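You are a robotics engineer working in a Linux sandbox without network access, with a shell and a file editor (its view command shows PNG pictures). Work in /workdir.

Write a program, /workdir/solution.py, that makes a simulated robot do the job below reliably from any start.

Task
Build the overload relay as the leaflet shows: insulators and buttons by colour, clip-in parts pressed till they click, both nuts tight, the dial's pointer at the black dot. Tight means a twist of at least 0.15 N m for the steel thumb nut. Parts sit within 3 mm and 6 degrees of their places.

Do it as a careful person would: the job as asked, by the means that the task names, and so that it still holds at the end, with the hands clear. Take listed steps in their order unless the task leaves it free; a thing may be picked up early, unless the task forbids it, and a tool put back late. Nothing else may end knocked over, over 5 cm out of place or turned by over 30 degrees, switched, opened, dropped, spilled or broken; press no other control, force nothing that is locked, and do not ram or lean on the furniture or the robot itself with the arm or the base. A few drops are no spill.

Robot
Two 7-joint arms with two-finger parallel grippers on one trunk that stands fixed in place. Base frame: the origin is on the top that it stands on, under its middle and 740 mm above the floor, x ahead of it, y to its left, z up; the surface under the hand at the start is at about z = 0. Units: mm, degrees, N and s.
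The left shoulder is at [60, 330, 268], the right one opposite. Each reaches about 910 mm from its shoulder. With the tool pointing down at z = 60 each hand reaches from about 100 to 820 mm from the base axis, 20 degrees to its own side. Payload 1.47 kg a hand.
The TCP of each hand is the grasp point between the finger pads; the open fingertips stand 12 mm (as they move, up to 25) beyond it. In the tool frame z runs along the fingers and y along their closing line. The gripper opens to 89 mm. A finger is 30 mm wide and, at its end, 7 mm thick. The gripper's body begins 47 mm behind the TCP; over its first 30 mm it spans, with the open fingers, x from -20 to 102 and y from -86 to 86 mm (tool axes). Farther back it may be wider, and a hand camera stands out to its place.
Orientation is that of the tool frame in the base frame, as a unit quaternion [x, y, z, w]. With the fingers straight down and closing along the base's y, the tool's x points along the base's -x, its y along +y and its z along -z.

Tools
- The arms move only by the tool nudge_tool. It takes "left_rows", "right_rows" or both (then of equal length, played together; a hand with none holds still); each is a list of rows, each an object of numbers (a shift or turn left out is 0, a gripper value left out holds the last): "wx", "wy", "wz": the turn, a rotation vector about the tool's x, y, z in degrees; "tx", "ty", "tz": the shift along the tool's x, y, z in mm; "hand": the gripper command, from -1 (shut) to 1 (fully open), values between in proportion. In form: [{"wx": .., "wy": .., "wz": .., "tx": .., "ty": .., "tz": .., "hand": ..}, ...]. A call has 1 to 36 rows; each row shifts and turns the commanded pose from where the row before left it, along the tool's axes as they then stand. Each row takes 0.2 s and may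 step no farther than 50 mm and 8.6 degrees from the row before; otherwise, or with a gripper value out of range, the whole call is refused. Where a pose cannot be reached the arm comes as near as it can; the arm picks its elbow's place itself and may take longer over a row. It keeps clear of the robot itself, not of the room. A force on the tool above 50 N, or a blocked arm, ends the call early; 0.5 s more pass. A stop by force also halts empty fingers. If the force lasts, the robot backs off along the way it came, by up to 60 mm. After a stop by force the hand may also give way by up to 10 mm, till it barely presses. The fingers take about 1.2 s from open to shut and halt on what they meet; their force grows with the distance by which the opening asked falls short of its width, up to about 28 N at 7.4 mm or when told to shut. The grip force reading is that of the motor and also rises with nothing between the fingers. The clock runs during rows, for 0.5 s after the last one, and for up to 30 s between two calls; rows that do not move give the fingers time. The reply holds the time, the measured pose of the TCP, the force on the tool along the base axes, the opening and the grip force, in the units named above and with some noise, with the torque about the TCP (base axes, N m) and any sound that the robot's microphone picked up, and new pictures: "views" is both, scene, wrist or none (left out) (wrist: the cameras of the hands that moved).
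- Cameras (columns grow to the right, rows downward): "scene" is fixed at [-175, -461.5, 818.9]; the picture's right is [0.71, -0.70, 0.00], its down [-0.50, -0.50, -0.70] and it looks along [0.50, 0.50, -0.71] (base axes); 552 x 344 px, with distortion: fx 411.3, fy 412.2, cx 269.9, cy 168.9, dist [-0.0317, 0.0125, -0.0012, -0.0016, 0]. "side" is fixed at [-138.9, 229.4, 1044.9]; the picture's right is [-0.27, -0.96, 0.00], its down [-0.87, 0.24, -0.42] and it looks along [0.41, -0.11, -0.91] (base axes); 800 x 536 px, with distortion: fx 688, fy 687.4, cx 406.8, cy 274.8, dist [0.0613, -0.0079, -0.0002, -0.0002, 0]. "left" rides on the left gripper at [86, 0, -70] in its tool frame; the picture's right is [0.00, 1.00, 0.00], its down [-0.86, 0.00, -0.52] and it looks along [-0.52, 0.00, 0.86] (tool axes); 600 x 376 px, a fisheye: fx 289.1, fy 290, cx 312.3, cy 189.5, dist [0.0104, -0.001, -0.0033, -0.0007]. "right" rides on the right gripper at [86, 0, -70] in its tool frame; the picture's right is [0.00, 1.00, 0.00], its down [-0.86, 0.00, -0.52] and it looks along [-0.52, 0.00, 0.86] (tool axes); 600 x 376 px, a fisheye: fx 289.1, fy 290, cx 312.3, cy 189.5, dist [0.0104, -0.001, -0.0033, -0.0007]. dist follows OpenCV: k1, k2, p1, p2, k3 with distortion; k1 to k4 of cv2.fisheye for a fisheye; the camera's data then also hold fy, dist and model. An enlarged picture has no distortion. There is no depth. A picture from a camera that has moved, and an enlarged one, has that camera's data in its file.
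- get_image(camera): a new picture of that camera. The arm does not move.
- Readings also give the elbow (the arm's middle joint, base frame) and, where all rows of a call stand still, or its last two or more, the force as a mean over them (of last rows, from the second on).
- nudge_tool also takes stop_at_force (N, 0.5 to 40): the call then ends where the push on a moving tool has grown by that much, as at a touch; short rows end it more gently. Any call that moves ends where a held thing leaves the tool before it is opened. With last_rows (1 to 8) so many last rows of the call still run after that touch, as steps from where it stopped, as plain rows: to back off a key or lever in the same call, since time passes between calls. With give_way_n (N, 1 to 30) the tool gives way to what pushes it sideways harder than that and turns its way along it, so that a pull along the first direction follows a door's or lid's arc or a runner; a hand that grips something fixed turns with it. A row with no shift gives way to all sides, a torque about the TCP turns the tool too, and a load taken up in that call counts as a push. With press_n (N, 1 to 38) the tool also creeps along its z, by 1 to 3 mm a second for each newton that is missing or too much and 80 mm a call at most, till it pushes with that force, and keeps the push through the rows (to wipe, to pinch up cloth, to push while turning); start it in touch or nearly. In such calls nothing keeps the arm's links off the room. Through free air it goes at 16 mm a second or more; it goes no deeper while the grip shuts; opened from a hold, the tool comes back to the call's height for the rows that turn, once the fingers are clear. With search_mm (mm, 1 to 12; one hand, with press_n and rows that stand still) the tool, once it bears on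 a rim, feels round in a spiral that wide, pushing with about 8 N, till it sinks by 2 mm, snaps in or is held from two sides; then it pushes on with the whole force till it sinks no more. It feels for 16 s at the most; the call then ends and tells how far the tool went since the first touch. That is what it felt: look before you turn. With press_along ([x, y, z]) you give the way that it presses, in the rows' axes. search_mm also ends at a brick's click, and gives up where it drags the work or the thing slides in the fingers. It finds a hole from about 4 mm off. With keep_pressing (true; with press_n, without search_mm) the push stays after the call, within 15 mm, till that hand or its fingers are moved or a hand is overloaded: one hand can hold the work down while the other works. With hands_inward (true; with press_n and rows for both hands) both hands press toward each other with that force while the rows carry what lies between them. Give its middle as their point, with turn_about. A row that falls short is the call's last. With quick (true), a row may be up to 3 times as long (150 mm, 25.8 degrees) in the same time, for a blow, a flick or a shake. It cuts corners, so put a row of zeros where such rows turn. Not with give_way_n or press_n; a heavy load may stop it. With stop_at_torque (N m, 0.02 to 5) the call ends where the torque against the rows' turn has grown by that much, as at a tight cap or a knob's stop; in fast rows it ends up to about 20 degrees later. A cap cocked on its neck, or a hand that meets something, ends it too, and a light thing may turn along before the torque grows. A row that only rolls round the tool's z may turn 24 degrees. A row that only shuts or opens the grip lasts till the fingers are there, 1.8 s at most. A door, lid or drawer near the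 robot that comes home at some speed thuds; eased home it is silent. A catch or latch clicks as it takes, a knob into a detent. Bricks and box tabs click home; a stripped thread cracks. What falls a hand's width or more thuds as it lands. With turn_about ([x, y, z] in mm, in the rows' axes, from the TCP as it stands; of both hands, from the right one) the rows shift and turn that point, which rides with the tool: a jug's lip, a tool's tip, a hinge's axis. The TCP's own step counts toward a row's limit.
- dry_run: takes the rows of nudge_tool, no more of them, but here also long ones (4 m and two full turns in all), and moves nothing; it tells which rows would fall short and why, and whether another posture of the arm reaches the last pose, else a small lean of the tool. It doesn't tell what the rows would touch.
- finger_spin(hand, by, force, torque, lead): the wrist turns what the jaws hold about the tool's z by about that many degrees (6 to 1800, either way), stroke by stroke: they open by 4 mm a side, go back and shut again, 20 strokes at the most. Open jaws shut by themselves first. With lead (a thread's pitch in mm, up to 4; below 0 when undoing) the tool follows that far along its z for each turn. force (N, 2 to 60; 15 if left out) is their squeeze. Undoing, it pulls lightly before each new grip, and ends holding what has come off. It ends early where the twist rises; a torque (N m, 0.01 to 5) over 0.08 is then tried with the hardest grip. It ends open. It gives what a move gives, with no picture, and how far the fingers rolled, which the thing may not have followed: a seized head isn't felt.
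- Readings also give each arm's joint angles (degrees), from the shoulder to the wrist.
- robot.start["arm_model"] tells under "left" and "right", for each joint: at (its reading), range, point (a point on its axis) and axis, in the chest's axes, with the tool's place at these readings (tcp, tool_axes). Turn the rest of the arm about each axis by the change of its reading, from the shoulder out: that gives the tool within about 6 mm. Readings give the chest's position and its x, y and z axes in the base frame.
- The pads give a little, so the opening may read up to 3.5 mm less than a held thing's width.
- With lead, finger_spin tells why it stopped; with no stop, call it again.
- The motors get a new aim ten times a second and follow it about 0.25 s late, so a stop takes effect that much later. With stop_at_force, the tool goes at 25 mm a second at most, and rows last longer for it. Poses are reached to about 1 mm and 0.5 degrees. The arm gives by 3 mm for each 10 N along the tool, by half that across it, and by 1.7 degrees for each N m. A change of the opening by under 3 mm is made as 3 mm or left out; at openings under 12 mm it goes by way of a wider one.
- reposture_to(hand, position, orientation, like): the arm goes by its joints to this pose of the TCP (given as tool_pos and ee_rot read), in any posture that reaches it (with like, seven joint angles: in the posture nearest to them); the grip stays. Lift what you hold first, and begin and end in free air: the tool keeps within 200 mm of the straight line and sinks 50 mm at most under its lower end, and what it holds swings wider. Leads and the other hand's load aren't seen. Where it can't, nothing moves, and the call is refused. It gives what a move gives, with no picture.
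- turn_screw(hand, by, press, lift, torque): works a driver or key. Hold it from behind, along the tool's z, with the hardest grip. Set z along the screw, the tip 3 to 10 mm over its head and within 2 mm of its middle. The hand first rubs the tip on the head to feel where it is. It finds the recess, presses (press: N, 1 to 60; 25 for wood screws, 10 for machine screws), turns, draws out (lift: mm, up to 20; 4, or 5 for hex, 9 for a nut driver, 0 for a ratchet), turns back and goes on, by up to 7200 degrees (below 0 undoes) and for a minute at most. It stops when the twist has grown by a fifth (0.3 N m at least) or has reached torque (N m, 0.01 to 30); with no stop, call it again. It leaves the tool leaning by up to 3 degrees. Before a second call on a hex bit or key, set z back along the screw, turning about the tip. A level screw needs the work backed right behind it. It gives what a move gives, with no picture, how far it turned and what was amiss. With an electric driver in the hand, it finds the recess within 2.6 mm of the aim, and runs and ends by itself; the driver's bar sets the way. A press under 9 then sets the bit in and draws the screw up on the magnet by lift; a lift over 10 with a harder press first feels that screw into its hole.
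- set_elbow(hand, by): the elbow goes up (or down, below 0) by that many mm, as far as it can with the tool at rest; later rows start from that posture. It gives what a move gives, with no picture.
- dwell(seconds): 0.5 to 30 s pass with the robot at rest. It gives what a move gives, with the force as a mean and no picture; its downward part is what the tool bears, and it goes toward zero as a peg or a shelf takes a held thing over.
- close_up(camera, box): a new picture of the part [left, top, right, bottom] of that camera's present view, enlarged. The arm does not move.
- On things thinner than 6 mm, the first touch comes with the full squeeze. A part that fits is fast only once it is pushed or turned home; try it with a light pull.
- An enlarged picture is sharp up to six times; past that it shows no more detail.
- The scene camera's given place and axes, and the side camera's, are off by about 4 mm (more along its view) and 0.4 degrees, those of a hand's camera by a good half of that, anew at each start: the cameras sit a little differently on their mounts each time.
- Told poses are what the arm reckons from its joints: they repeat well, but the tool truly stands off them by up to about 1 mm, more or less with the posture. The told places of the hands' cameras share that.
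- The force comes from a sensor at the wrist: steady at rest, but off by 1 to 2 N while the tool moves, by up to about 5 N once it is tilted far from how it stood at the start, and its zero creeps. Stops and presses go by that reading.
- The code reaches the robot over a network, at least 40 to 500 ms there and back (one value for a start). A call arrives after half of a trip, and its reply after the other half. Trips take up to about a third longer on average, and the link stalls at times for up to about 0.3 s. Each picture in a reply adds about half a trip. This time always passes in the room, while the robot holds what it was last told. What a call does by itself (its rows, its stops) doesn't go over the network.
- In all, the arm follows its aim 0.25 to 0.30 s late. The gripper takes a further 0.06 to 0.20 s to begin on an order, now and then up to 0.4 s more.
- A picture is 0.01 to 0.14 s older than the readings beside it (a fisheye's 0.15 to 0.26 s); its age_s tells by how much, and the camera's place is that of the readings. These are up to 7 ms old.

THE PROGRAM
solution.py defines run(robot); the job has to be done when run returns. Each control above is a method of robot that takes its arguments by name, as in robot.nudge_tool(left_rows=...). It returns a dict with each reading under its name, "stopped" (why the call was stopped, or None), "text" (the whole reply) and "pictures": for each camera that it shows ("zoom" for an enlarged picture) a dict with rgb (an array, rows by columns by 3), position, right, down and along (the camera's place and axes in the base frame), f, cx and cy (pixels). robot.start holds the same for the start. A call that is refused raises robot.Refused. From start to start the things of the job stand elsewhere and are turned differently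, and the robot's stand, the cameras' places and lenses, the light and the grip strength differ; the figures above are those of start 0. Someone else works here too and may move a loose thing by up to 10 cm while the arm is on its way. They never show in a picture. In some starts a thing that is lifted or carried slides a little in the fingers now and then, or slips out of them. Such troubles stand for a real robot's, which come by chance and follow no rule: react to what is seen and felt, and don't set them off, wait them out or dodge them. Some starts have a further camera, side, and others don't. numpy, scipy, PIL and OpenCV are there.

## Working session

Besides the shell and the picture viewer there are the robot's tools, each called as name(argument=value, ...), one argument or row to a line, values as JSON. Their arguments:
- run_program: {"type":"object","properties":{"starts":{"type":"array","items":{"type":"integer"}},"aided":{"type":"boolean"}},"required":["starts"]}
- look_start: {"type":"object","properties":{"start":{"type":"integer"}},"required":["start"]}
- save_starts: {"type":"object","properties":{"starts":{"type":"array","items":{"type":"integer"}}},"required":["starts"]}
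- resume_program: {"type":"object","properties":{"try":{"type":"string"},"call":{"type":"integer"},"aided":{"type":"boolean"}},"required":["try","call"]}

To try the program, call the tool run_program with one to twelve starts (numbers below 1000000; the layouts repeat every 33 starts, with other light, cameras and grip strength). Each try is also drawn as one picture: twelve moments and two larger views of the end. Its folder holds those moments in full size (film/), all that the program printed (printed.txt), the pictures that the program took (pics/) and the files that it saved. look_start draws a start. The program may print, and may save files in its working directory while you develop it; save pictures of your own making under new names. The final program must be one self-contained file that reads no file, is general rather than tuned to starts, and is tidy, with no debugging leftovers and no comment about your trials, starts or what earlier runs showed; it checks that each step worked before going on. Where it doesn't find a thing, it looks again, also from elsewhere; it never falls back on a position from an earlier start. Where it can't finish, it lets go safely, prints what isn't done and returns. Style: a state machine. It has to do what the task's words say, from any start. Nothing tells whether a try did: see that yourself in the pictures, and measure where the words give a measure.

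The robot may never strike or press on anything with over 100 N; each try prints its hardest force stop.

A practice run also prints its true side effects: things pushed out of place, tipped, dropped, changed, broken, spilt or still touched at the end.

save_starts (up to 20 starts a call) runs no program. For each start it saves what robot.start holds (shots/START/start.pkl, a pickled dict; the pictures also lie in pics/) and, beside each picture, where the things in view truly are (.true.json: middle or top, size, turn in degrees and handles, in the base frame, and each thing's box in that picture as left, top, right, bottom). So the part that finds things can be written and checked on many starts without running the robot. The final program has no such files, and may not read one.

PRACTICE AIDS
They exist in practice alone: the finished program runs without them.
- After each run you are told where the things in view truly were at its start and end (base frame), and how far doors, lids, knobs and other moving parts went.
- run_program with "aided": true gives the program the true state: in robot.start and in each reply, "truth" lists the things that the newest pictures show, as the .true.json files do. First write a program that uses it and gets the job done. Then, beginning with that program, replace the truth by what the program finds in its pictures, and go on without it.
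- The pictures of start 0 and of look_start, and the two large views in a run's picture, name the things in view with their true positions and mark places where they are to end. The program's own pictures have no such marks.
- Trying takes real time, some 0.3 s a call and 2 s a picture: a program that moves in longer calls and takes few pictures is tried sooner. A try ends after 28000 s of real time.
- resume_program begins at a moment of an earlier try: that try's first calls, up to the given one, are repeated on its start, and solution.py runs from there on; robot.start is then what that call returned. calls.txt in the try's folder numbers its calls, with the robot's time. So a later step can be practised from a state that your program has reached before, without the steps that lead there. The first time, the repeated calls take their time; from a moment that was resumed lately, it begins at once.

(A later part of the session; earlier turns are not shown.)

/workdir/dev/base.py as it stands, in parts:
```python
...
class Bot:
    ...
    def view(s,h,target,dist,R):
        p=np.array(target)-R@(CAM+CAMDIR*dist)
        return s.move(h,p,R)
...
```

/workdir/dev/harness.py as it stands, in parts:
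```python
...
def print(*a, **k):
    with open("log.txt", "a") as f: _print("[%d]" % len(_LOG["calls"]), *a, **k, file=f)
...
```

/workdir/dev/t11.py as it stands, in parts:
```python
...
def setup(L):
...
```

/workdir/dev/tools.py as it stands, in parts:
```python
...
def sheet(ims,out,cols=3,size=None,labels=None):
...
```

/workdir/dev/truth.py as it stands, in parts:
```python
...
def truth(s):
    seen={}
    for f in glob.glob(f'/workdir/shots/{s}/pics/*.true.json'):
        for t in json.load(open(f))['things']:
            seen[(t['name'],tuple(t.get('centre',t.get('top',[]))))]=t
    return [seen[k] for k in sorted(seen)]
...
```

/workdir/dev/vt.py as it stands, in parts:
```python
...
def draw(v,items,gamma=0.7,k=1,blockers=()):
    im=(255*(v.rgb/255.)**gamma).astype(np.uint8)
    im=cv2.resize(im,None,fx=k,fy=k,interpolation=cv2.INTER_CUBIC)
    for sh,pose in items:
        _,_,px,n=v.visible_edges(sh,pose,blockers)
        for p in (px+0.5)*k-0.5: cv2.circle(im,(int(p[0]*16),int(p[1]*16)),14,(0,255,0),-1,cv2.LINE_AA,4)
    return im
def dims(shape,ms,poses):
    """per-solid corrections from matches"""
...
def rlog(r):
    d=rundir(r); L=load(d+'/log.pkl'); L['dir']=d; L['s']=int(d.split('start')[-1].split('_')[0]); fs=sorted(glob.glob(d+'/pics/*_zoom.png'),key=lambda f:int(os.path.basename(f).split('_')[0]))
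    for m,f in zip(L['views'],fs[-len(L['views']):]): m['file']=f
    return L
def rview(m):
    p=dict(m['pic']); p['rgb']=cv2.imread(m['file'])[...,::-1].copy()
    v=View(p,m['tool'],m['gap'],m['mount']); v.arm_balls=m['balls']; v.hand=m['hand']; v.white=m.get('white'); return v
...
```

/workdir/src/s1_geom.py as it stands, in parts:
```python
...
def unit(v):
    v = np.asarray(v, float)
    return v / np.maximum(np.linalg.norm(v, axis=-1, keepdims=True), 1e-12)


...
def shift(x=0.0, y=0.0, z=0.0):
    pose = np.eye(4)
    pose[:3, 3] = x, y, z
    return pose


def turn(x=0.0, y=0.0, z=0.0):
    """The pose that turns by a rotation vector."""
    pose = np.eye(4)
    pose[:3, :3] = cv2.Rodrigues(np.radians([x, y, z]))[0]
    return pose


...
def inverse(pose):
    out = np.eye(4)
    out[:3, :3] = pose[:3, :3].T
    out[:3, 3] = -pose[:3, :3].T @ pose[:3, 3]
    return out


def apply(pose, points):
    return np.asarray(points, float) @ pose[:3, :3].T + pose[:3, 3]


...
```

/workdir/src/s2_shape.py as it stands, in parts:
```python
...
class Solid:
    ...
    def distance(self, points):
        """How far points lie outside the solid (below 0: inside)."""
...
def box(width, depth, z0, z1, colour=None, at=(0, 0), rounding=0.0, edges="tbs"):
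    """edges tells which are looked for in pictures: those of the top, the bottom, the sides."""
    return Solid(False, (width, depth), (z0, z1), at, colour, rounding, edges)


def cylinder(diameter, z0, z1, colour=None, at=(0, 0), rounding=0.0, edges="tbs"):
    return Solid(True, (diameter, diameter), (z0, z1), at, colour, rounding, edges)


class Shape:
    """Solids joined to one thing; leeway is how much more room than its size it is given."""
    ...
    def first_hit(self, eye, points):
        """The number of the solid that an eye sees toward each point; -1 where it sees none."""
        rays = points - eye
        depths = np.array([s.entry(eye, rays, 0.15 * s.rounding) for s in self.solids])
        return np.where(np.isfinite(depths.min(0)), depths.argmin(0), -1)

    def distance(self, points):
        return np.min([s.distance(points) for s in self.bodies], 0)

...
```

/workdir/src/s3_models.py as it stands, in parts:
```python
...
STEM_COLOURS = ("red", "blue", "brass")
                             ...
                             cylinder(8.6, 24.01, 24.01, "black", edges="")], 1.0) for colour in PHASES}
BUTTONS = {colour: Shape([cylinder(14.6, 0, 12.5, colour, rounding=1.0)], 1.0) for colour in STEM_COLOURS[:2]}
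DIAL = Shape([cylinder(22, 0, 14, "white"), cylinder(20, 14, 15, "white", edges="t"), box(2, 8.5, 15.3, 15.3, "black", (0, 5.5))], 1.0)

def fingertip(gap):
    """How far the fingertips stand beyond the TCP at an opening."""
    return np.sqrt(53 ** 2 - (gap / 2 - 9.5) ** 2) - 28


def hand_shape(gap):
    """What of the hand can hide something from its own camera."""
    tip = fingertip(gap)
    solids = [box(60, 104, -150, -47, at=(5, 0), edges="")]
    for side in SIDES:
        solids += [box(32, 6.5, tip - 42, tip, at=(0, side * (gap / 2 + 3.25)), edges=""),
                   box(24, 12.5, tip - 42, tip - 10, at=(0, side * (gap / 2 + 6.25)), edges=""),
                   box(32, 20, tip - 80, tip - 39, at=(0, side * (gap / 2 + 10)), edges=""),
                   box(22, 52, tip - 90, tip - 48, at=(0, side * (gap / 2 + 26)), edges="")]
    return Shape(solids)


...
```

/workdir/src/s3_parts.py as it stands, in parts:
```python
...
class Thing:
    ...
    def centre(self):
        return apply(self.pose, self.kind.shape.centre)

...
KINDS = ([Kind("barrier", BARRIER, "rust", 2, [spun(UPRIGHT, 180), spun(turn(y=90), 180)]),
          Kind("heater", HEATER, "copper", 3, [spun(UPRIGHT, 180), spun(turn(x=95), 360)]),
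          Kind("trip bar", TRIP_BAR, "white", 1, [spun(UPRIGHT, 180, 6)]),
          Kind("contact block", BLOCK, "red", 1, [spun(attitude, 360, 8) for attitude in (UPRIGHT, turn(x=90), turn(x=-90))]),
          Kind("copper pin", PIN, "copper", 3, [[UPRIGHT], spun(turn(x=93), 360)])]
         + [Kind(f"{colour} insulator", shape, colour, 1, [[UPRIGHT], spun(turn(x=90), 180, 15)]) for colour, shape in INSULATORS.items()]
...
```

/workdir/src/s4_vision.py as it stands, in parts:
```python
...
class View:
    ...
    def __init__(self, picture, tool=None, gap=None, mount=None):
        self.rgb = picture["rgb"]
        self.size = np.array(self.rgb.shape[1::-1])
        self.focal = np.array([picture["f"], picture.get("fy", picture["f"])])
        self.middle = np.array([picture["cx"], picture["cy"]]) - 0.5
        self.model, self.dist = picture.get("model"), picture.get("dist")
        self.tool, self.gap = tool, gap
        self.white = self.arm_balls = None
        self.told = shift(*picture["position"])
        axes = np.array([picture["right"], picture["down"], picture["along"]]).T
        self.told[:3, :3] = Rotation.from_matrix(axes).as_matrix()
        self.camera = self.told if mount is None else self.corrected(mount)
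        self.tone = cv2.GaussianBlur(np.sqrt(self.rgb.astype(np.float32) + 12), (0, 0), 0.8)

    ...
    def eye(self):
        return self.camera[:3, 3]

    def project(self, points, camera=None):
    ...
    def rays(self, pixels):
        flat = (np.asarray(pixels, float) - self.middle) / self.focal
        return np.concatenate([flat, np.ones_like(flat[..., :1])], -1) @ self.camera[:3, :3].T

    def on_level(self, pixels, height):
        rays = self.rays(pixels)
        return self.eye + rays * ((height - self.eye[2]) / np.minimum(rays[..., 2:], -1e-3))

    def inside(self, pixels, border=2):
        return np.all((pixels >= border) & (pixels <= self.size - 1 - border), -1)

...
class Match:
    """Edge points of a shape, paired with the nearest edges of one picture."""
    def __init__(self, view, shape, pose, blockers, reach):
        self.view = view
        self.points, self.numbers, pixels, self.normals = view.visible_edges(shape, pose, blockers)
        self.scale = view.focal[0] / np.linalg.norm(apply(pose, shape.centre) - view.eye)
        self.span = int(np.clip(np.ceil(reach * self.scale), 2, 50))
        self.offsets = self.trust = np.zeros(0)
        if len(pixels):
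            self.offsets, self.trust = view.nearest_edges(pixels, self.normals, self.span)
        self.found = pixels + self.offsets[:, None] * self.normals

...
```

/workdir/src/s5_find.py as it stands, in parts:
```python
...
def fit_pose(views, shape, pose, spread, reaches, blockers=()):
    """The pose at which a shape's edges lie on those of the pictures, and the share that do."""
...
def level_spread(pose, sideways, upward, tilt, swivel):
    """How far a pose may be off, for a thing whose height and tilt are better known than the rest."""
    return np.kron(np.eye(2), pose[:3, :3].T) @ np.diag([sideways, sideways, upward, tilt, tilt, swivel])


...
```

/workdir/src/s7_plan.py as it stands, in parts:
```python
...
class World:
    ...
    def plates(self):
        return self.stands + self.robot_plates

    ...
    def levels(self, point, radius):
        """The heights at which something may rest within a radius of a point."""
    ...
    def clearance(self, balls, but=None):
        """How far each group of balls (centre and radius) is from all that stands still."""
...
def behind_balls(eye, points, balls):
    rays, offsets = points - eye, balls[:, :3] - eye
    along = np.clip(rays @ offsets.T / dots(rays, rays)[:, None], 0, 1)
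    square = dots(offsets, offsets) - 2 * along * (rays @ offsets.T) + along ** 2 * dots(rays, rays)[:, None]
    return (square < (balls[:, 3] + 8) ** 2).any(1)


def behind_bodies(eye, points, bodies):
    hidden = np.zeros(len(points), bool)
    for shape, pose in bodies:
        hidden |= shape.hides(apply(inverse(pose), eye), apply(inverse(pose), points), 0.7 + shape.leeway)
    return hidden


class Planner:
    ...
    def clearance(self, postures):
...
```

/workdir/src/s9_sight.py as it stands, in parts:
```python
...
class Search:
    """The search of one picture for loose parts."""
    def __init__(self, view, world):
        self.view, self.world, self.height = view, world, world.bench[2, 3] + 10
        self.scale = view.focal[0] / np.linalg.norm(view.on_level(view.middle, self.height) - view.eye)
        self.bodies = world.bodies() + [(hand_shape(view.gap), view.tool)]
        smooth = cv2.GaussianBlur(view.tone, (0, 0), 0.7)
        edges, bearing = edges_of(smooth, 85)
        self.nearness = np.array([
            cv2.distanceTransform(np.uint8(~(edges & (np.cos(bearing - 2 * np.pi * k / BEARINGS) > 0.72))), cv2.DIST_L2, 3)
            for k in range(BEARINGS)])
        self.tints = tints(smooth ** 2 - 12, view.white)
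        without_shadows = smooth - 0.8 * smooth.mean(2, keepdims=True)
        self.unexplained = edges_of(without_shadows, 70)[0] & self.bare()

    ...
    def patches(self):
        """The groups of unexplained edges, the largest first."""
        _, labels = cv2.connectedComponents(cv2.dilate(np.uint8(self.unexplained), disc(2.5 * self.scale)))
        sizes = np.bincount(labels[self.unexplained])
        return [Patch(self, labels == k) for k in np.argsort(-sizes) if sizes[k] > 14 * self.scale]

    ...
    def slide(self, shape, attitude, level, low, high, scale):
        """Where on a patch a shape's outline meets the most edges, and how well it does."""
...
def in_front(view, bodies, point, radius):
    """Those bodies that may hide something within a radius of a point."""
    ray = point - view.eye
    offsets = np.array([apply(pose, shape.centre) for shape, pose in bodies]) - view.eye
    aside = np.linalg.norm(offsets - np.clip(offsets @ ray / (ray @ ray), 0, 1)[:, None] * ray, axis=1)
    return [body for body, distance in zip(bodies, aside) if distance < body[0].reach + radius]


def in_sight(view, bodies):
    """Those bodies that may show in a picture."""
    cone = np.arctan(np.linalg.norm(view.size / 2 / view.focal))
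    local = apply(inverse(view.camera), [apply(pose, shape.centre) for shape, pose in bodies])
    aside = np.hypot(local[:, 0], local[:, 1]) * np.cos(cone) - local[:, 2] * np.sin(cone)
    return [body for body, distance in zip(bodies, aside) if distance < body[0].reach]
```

View /tmp/a.png

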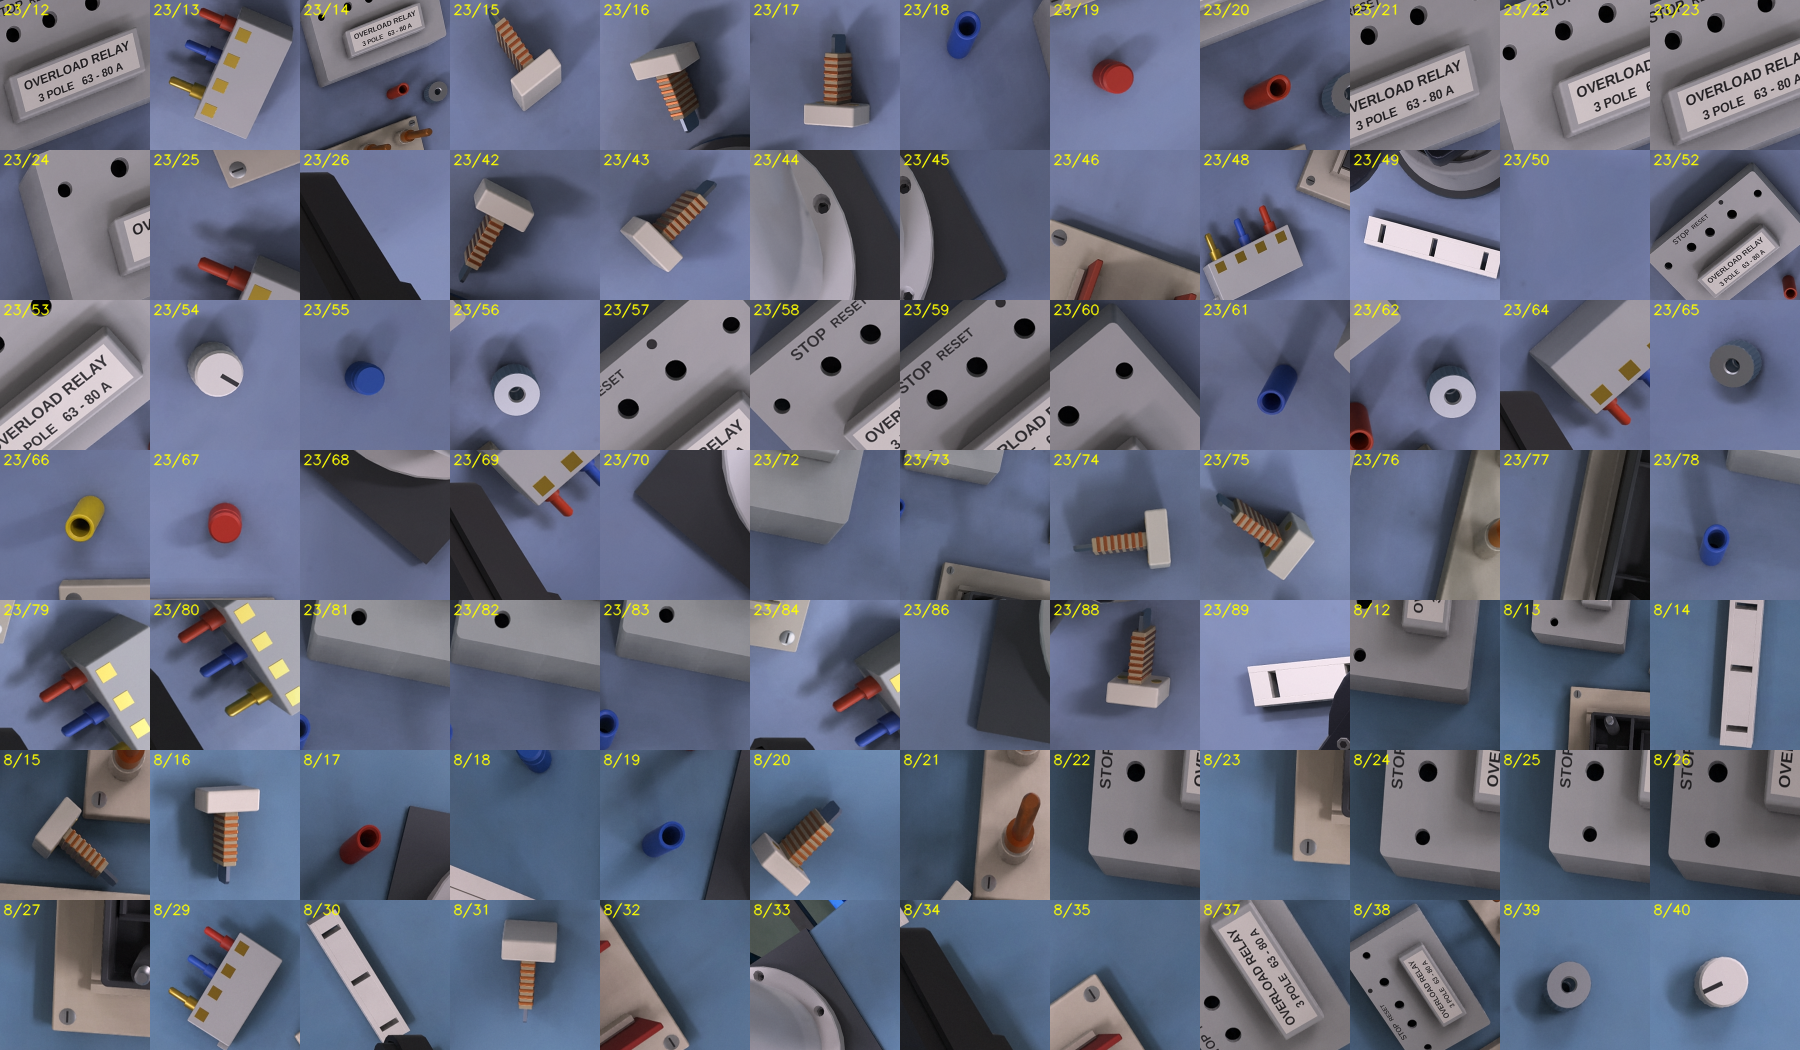

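```bash
cd /workdir/dev && ls ../runs/011_start23/pics/*zoom.png | wc -l; cat > t13.py <<'EOF'
from t11 import *
L=rlog('../runs/011_start23'); T=truth(23)
for i in (11,12,13,15,19):
    m=L['views'][i]; v=rview(m); print(m['file'],m['pic'],v.on_level(v.middle,7))
EOF
python t13.py
```

```text
90
../runs/011_start23/pics/047_zoom.png {'position': array([ 274.1, -130.3,  432.5]), 'right': array([ 0.3438, -0.939 ,  0.0016]), 'down': array([-0.9207, -0.3367,  0.1974]), 'along': array([-0.1849, -0.0694, -0.9803]), 'f': 515.8, 'cx': 306.1, 'cy': 442.1, 'age_s': 0.192} [ 194.06262726 -163.38573581    7.        ]
../runs/011_start23/pics/048_zoom.png {'position': array([ 274.1, -130.3,  432.5]), 'right': array([ 0.3438, -0.939 ,  0.0015]), 'down': array([-0.9207, -0.3368,  0.1973]), 'along': array([-0.1849, -0.0693, -0.9803]), 'f': 1172.9, 'cx': -319.1, 'cy': 1033.2, 'age_s': 0.177} [ 194.07726895 -163.33642438    7.        ]
../runs/011_start23/pics/049_zoom.png {'position': array([ 274.1, -130.3,  432.5]), 'right': array([ 0.3438, -0.939 ,  0.0015]), 'down': array([-0.9207, -0.3368,  0.1973]), 'along': array([-0.1848, -0.0693, -0.9803]), 'f': 1415.1, 'cx': 487.9, 'cy': -11.2, 'age_s': 0.184} [ 194.09882701 -163.33651301    7.        ]
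../runs/011_start23/pics/051_zoom.png {'position': array([ 274.1, -130.3,  432.5]), 'right': array([ 0.3438, -0.939 ,  0.0015]), 'down': array([-0.9207, -0.3368,  0.1973]), 'along': array([-0.1848, -0.0693, -0.9803]), 'f': 1561.6, 'cx': 311.3, 'cy': 1199.8, 'age_s': 0.196} [ 194.09882701 -163.33651301    7.        ]
../runs/011_start23/pics/055_zoom.png {'position': array([ 274.1, -130.3,  432.5]), 'right': array([ 0.3438, -0.939 ,  0.0015]), 'down': array([-0.9207, -0.3368,  0.1974]), 'along': array([-0.1849, -0.0693, -0.9803]), 'f': 1817.2, 'cx': -500.3, 'cy': 338.8, 'age_s': 0.182} [ 194.05699125 -163.34375747    7.        ]
```

```bash
cd /workdir && python - <<'EOF'
p='src/s4_vision.py'; s=open(p).read()
s=s.replace('self.middle','self.principal')
s=s.replace('''    def inside(''','''    def scale_at(self, point):
        """Pixels per mm."""
        return self.focal[0] / max((point - self.eye) @ self.camera[:3, 2], 20)

    def inside(''')
s=s.replace('view.focal[0] / np.linalg.norm(apply(pose, shape.centre) - view.eye)','view.scale_at(apply(pose, shape.centre))')
open(p,'w').write(s)
p='src/s9_sight.py'; s=open(p).read()
s=s.replace('view.focal[0] / np.linalg.norm(view.on_level(view.middle, self.height) - view.eye)','view.scale_at(view.on_level(view.size / 2, self.height))')
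a=s.index('def in_sight')
s=s[:a]+'''def in_sight(view, bodies):
    """Those bodies that may show in a picture."""
    corners = view.rays(np.array([(0, 0), (1, 0), (1, 1), (0, 1)]) * view.size)
    inward = unit(np.cross(corners, np.roll(corners, -1, 0)))
    return [(shape, pose) for shape, pose in bodies
            if np.all(inward @ (apply(pose, shape.centre) - view.eye) > -shape.reach)]


'''
open(p,'w').write(s)
EOF
cd dev; cat > t13.py <<'EOF'
from t11 import *
def world(L):
    W,_=setup(L); B=W.bench
    W.things=[Thing(KINDS[0],B@shift(-290+u,82,8),1) for u in (-22,22)]+[Thing(KINDS[4],B@shift(195+u,-38,8),1) for u in (-44,0,44)]
    return W
if __name__=='__main__':
  ims=[];lab=[]
  for s in (23,8,6,12):
    L=rlog('../runs/011_start%d'%s); T=truth(s); W=world(L)
    for i,m in enumerate(L['views']):
        if m['by']!='zoom': continue
        v=rview(m); c=v.on_level(v.size/2,L['bench'][2,3]+10)
        if min(np.linalg.norm((c-t['centre'])[:2])-(90 if 'cover' in t['name'] else 50 if 'block' in t['name'] or 'bar' in t['name'] else 20) for t in T)>0 and W.clearance(np.array([[[*c[:2],40,3]]]))>35 and min(sh.distance(apply(inverse(p),c)) for sh,p in W.plates())>10: ims.append(v.rgb[200:400,200:400]); lab.append('%d/%d'%(s,i))
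  print(len(ims))
  sheet(ims[:40],'/tmp/a.png',8,200,lab)
EOF
python t13.py
```

```text
33
```

View /tmp/a.png

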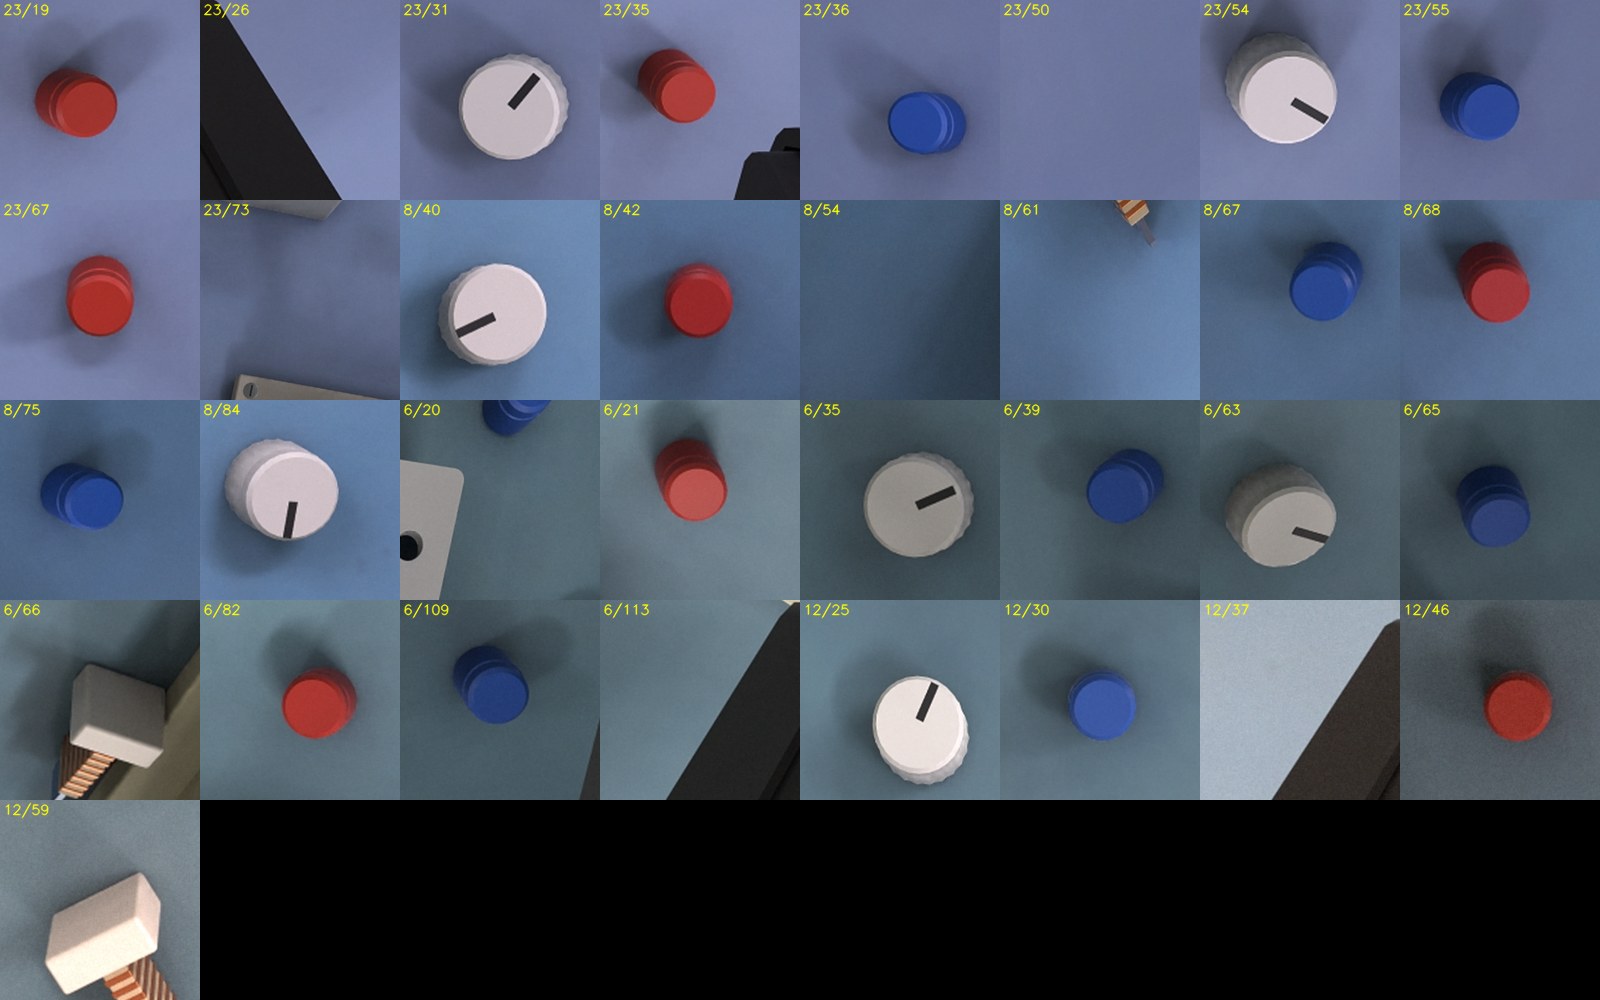

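```bash
cd /workdir/dev; cat > t14.py <<'EOF'
from t13 import *
Ls={s:rlog('../runs/011_start%d'%s) for s in (23,8,6,12)}
def go(shape,ids,spin=False):
    vs=[];ps=[];ims=[]
    for s,i in ids:
        v=rview(Ls[s]['views'][i]); z=Ls[s]['bench'][2,3]; W=world(Ls[s]); S=Search(v,W)
        P=min(S.patches(),key=lambda p:np.linalg.norm((p.low+p.high)/2-300))
        c=v.on_level((P.low+P.high)/2,z+shape.centre[2])
        r=[fit_pose([v],shape,shift(*c[:2],z)@turn(z=a),level_spread(np.eye(4),3,.1,.1,20),(2.5,1.5,.8,.5)) for a in (range(0,360,15) if spin else [0])]
        p,a=max(r,key=lambda x:x[1]); vs.append(v); ps.append(p); print(round(a,2),end=' ')
        im=draw(v,[(shape,p)],k=3); c=(v.project(apply(p,shape.centre))*3).astype(int); ims.append(im[c[1]-190:c[1]+190,c[0]-190:c[0]+190])
    print(); dims(shape,[Match(v,shape,p,(),.7) for v,p in zip(vs,ps)],ps); return ims
B=Shape([cylinder(14.4,0,12.6,'red',edges='bs'),cylinder(14.4,12,12.6,'red',edges='t'),cylinder(12.2,12.6,14,'red',edges='t')],1.)
D=Shape([cylinder(22.4,0,14,'white',edges='bs'),cylinder(22,13,14,'white',edges='t'),cylinder(20,14,15,'white',edges='t'),box(2,8.5,15.3,15.3,'black',(0,5.5))],1.)
a=go(B,[(23,19),(23,35),(23,36),(23,55),(23,67),(8,42),(8,67),(8,68),(8,75),(6,21),(6,39),(6,65),(6,82),(6,109),(12,30),(12,46)])
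b=go(D,[(23,31),(23,54),(8,40),(8,84),(6,35),(6,63),(12,25)],True)
sheet(a[:4]+b[:4],'/tmp/a.png',4)
EOF
python t14.py
```

```text
0.82 0.9 0.95 0.81 0.85 0.89 0.81 0.84 0.91 0.9 0.83 0.87 0.84 0.83 0.56 0.86 
0 cyl red size [14.84] z [ 0.8 12.6] at [0.   0.01] n 660 good 0.94
1 cyl red size [14.36] z [12.   12.63] at [0.01 0.01] n 612 good 0.92
2 cyl red size [12.52] z [12.6  13.93] at [-0.04  0.02] n 514 good 0.62
0.92 0.81 0.8 0.71 0.71 0.72 0.85 
0 cyl white size [22.53] z [ 1.14 14.  ] at [-0.03 -0.05] n 315 good 0.66
1 cyl white size [22.27] z [13.   13.88] at [0.04 0.1 ] n 405 good 0.95
2 cyl white size [20.26] z [14.   14.94] at [0.03 0.1 ] n 365 good 0.66
3 box black size [2.   9.07] z [15.3  15.22] at [-0.    5.63] n 140 good 0.94
```

View /tmp/a.png

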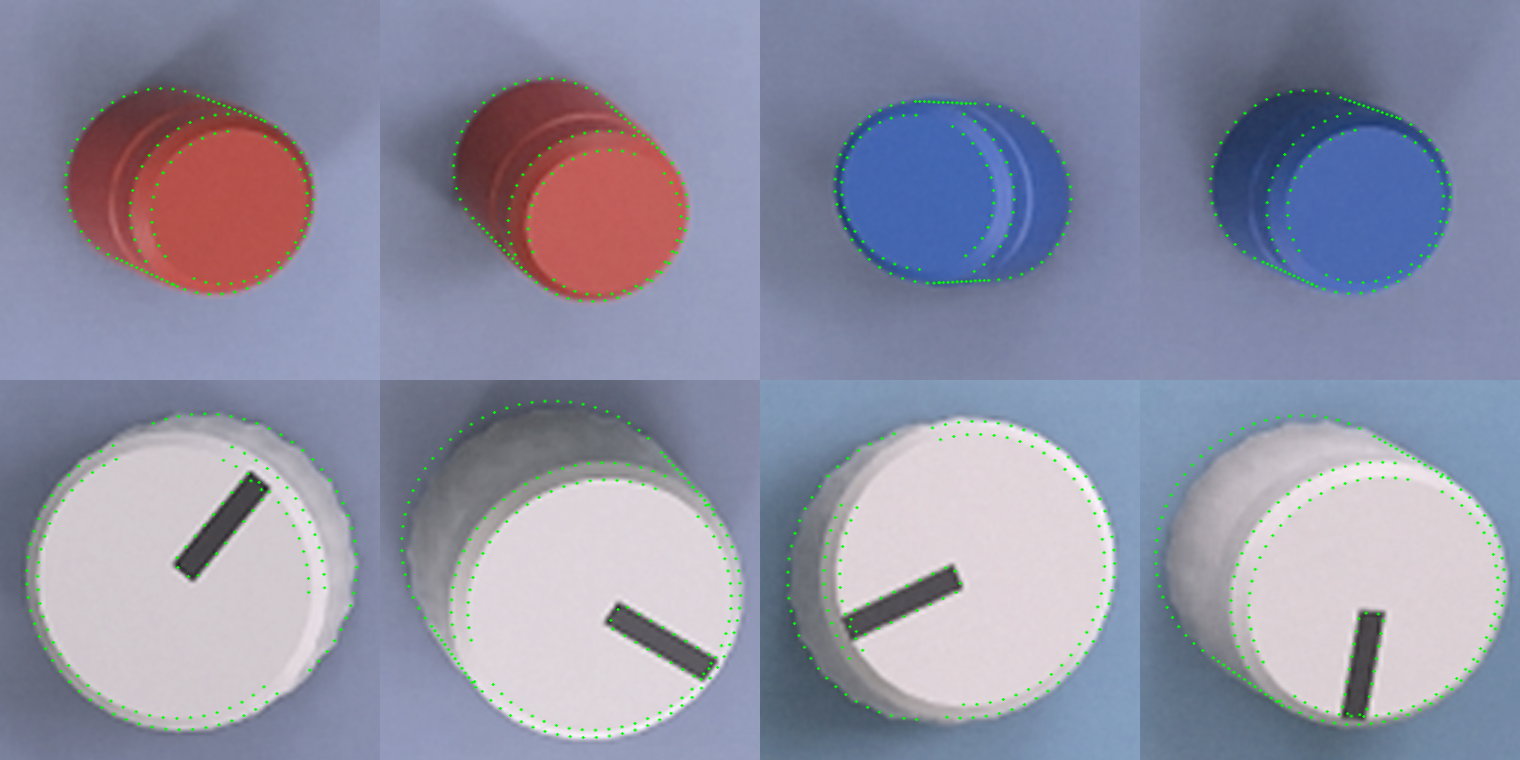

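```bash
cd /workdir/dev; python - <<'EOF'
s=open('t14.py').read()
a=s.index('B=Shape'); b=s.index('a=go(B')
s=s[:a]+'''B=Shape([cylinder(14.9,0,8,'red',edges='bs'),cylinder(14.35,8,11.7,'red',edges='ts'),cylinder(12.5,11.7,13,'red',edges='t')],1.)
D=Shape([cylinder(22.5,0,10,'white',edges='bs'),cylinder(22.2,10,12,'white',edges='t'),cylinder(20.2,12,13,'white',edges='t'),box(2,9,13.3,13.3,'black',(0,5.55))],1.)
'''+s[b:]
open('t14.py','w').write(s)
EOF
python t14.py
```

```text
0.86 0.91 0.95 0.83 0.86 0.87 0.83 0.86 0.92 0.89 0.83 0.9 0.82 0.85 0.77 0.81 
0 cyl red size [14.91] z [-0.06  8.  ] at [0.01 0.  ] n 548 good 0.93
1 cyl red size [14.39] z [ 8.   11.74] at [ 0.01 -0.  ] n 709 good 0.88
2 cyl red size [12.63] z [11.7  13.15] at [-0.05  0.  ] n 529 good 0.59
0.94 0.86 0.93 0.86 0.87 0.8 0.94 
0 cyl white size [22.8] z [ 0.7 10. ] at [ 0.01 -0.02] n 292 good 0.90
1 cyl white size [22.38] z [10.   11.97] at [0.01 0.01] n 405 good 0.97
2 cyl white size [20.37] z [12.   13.06] at [0.01 0.02] n 372 good 0.72
3 box black size [2.01 9.2 ] z [13.3  13.21] at [-0.   5.6] n 154 good 1.00
```

```bash
cd /workdir && python - <<'EOF'
p='src/s3_models.py'; s=open(p).read()
a=s.index('BUTTONS ='); b=s.index('def fingertip')
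s=s[:a]+'''BUTTONS = {colour: Shape([cylinder(14.9, 0, 8, colour, edges="bs"), cylinder(14.4, 8, 11.7, colour, edges="ts"),
                          cylinder(12.6, 11.7, 13, colour, edges="")], 1.0) for colour in STEM_COLOURS[:2]}
DIAL = Shape([cylinder(22.9, 0, 9, "white", edges="bs"), cylinder(22.4, 9, 11, "white", edges="t"),
              cylinder(20.4, 11, 12, "white", edges="t"), box(2, 9.2, 12.2, 12.2, "black", (0, 5.6))], 1.0)


'''+s[b:]
s=s.replace('cylinder(12.6, 11.7, 13, colour, edges="")','cylinder(12.6, 11.7, 13, colour, edges="t")')
s=s.replace('    return Shape(solids)\n','    return Shape(solids, leeway=0.8)\n')
open(p,'w').write(s)
EOF
cd dev; cat > t14.py <<'EOF'
from t13 import *
from multiprocessing import Pool
def paint(view,shape,pose,blockers):
    corners = view.project(apply(pose, shape.corners))
    pixels = np.stack(np.meshgrid(*np.linspace(corners.min(0)-8, corners.max(0)+8, 60).T), -1).reshape(-1, 2)
    pixels = pixels[view.inside(pixels)]
    points = view.eye + unit(view.rays(pixels)) * np.linalg.norm(apply(pose, shape.centre) - view.eye)
    hit = shape.first_hit(apply(inverse(pose), view.eye), apply(inverse(pose), points))
    k=~behind_bodies(view.eye,points,blockers)
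    names = np.array([s.colour for s in shape.solids] + [""])[hit]
    c,r=np.round(pixels).astype(int).T
    return names[k],np.log((view.tone[r,c][k]**2-8)/view.white)
def one(s):
    L=rlog('../runs/011_start%d'%s); T=truth(s); W=world(L); W.things=[]; out=[]
    for i,m in enumerate(L['views']):
        if m['by']!='zoom': continue
        v=rview(m); S=None
        for t in T:
            kind=[k for k in KINDS if k.name in t['name']][0]; c=np.array(t['centre']); r=kind.shape.reach*v.scale_at(c)*.8
            if not v.inside(v.project(c),r) or behind_balls(v.eye,c[None],v.arm_balls)[0] or np.linalg.norm(v.project(c)-300)>120: continue
            S=S or Search(v,W); px=v.project(c).astype(int); lev=W.levels(c,0)[-1]
            att=kind.attitudes[-1 if t['tilt']>30 else 0]
            g=sorted([S.slide(kind.shape,a,lev,px-int(r*.75),px+int(r*.75),S.scale) for a in att],key=lambda g:-g[0])[:2]
            bl=in_front(v,S.bodies,c,kind.shape.reach)
            p,sh=max([fit_pose([v],kind.shape,p,level_spread(p,3,.7,1,8),(2.5,1.5,1),bl) for _,p in g],key=lambda x:x[1])
            n,col=paint(v,kind.shape,p,bl)
            if (n!='').sum()<100: continue
            bg=np.median(col[n==''],0); own=np.median(col[n!=''].max(1))
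            out.append((kind.name,'edge',[sh,g[0][0],np.linalg.norm((apply(p,kind.shape.centre)-c)[:2]),0]))
            for name in set(n):
                q=np.median(col[n==name],0); out.append((kind.name if name else '',name,[q[0]-q[1],q[2]-q[1],q[0]-bg[0],q.max()-own]))
    return out
R=sum(Pool(2).map(one,(23,8,6,12)),[]); D={}
for k,n,x in R: D.setdefault((n,k),[]).append(x)
for k in sorted(D): a=np.array(D[k]); print('%-8s %-16s %3d'%(*k,len(a)),' | '.join('%5.2f %5.2f %5.2f'%tuple(np.percentile(a[:,j],[0,50,100])) for j in range(4)))
EOF
time python t14.py
```

```text
                          122 -0.32 -0.21  0.08 | -0.20  0.12  0.20 |  0.00  0.00  0.00 | -0.95 -0.23  0.58
black    blue insulator     7 -0.55 -0.37 -0.15 |  0.20  0.53  1.04 | -2.39 -1.83 -1.07 | -1.53 -1.06 -0.62
black    cover             22 -0.25 -0.10  0.04 | -0.12  0.03  0.16 | -2.51 -1.78 -0.94 | -2.77 -2.31 -1.62
black    red insulator      8  0.55  1.12  1.47 | -0.57 -0.09  0.25 | -2.05 -0.88 -0.50 | -1.96 -0.86 -0.65
black    thumb nut         15 -0.25 -0.17 -0.08 |  0.03  0.08  0.18 | -1.59 -0.81 -0.31 | -1.63 -0.94 -0.56
black    trip bar           9 -0.09 -0.05  0.01 | -0.09 -0.02  0.09 | -0.79 -0.44 -0.28 | -1.52 -1.17 -0.95
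black    yellow insulator   6  0.12  0.21  0.30 | -1.69 -1.05 -0.32 | -1.91 -0.77  0.45 | -2.38 -0.93 -0.44
blue     blue insulator     8 -0.46 -0.42 -0.29 |  0.34  0.59  0.65 | -1.19 -0.55 -0.39 |  0.00  0.05  0.21
blue     contact block     12 -0.31 -0.21 -0.14 |  0.12  0.19  0.30 | -1.30 -0.42 -0.12 | -1.41 -0.57 -0.27
brass    contact block     12  0.02  0.18  0.21 | -0.93 -0.69 -0.60 |  0.09  0.45  0.78 | -0.38 -0.09  0.28
brass    heater            12 -0.06  0.04  0.09 | -0.55 -0.28 -0.08 | -0.56 -0.07  0.45 | -1.04 -0.53 -0.19
copper   copper pin         9  0.46  0.53  0.55 | -0.58 -0.36 -0.33 | -0.58 -0.34 -0.14 |  0.00  0.00  0.00
copper   heater            33  0.06  0.31  0.51 | -0.55 -0.30 -0.12 | -0.40  0.38  0.79 | -0.61 -0.20  0.27
edge     blue insulator     8  0.77  0.89  0.95 |  1.15  1.32  1.41 |  0.51  0.69  1.55 |  0.00  0.00  0.00
edge     contact block     12  0.53  0.64  0.73 |  1.27  1.40  1.62 |  3.78  4.46  5.50 |  0.00  0.00  0.00
edge     copper pin         9  0.75  0.82  0.86 |  0.94  1.53  1.61 |  0.15  1.17  1.31 |  0.00  0.00  0.00
edge     cover             22  0.77  0.88  0.91 |  1.12  1.91  2.06 |  0.38  0.84  1.90 |  0.00  0.00  0.00
edge     heater            33  0.82  0.93  0.98 |  0.84  1.52  1.65 |  0.04  0.90  2.45 |  0.00  0.00  0.00
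edge     red insulator      8  0.64  0.81  0.88 |  1.09  1.37  1.41 |  0.65  1.06  2.09 |  0.00  0.00  0.00
edge     thumb nut         15  0.51  0.76  0.91 |  1.24  1.38  1.42 |  0.41  1.05  1.61 |  0.00  0.00  0.00
edge     trip bar           9  0.79  0.98  1.00 |  1.16  1.72  1.88 |  0.26  0.93  1.16 |  0.00  0.00  0.00
edge     yellow insulator   6  0.82  0.87  0.99 |  1.32  1.36  1.41 |  0.19  0.76  1.51 |  0.00  0.00  0.00
grey     contact block     12 -0.04 -0.02  0.00 | -0.06 -0.04  0.02 |  0.36  0.55  0.88 |  0.00  0.01  0.03
grey     cover             22 -0.05 -0.03 -0.00 | -0.07 -0.05  0.02 |  0.45  0.67  0.75 | -0.02 -0.01 -0.00
red      contact block     12 -0.05  0.11  0.20 | -0.81 -0.52 -0.10 | -0.20  0.21  0.50 | -0.81 -0.36 -0.05
red      red insulator      8  0.71  0.85  0.97 | -0.31 -0.05  0.05 | -0.20  0.15  0.36 |  0.04  0.08  0.45
steel    heater            32 -0.34 -0.20 -0.10 | -0.03  0.13  0.25 | -1.09 -0.48  0.40 | -1.10 -0.64 -0.01
steel    thumb nut         15 -0.06 -0.05 -0.01 | -0.06 -0.02  0.05 | -0.04  0.53  0.65 | -0.00  0.00  0.07
white    cover             22 -0.03 -0.01  0.02 | -0.10 -0.08 -0.01 |  0.73  0.96  1.09 |  0.21  0.28  0.33
white    heater            33 -0.08  0.00  0.04 | -0.13 -0.09  0.01 |  0.12  0.82  1.21 | -0.08  0.27  0.60
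white    trip bar           9 -0.08 -0.01  0.02 | -0.08 -0.06  0.00 |  0.65  0.78  0.94 |  0.00  0.00  0.00
yellow   yellow insulator   6  0.08  0.12  0.17 | -1.34 -0.99 -0.71 |  0.04  0.49  1.15 |  0.01  0.08  0.25
real	0m20.529s
user	0m37.138s
sys	0m1.541s
```

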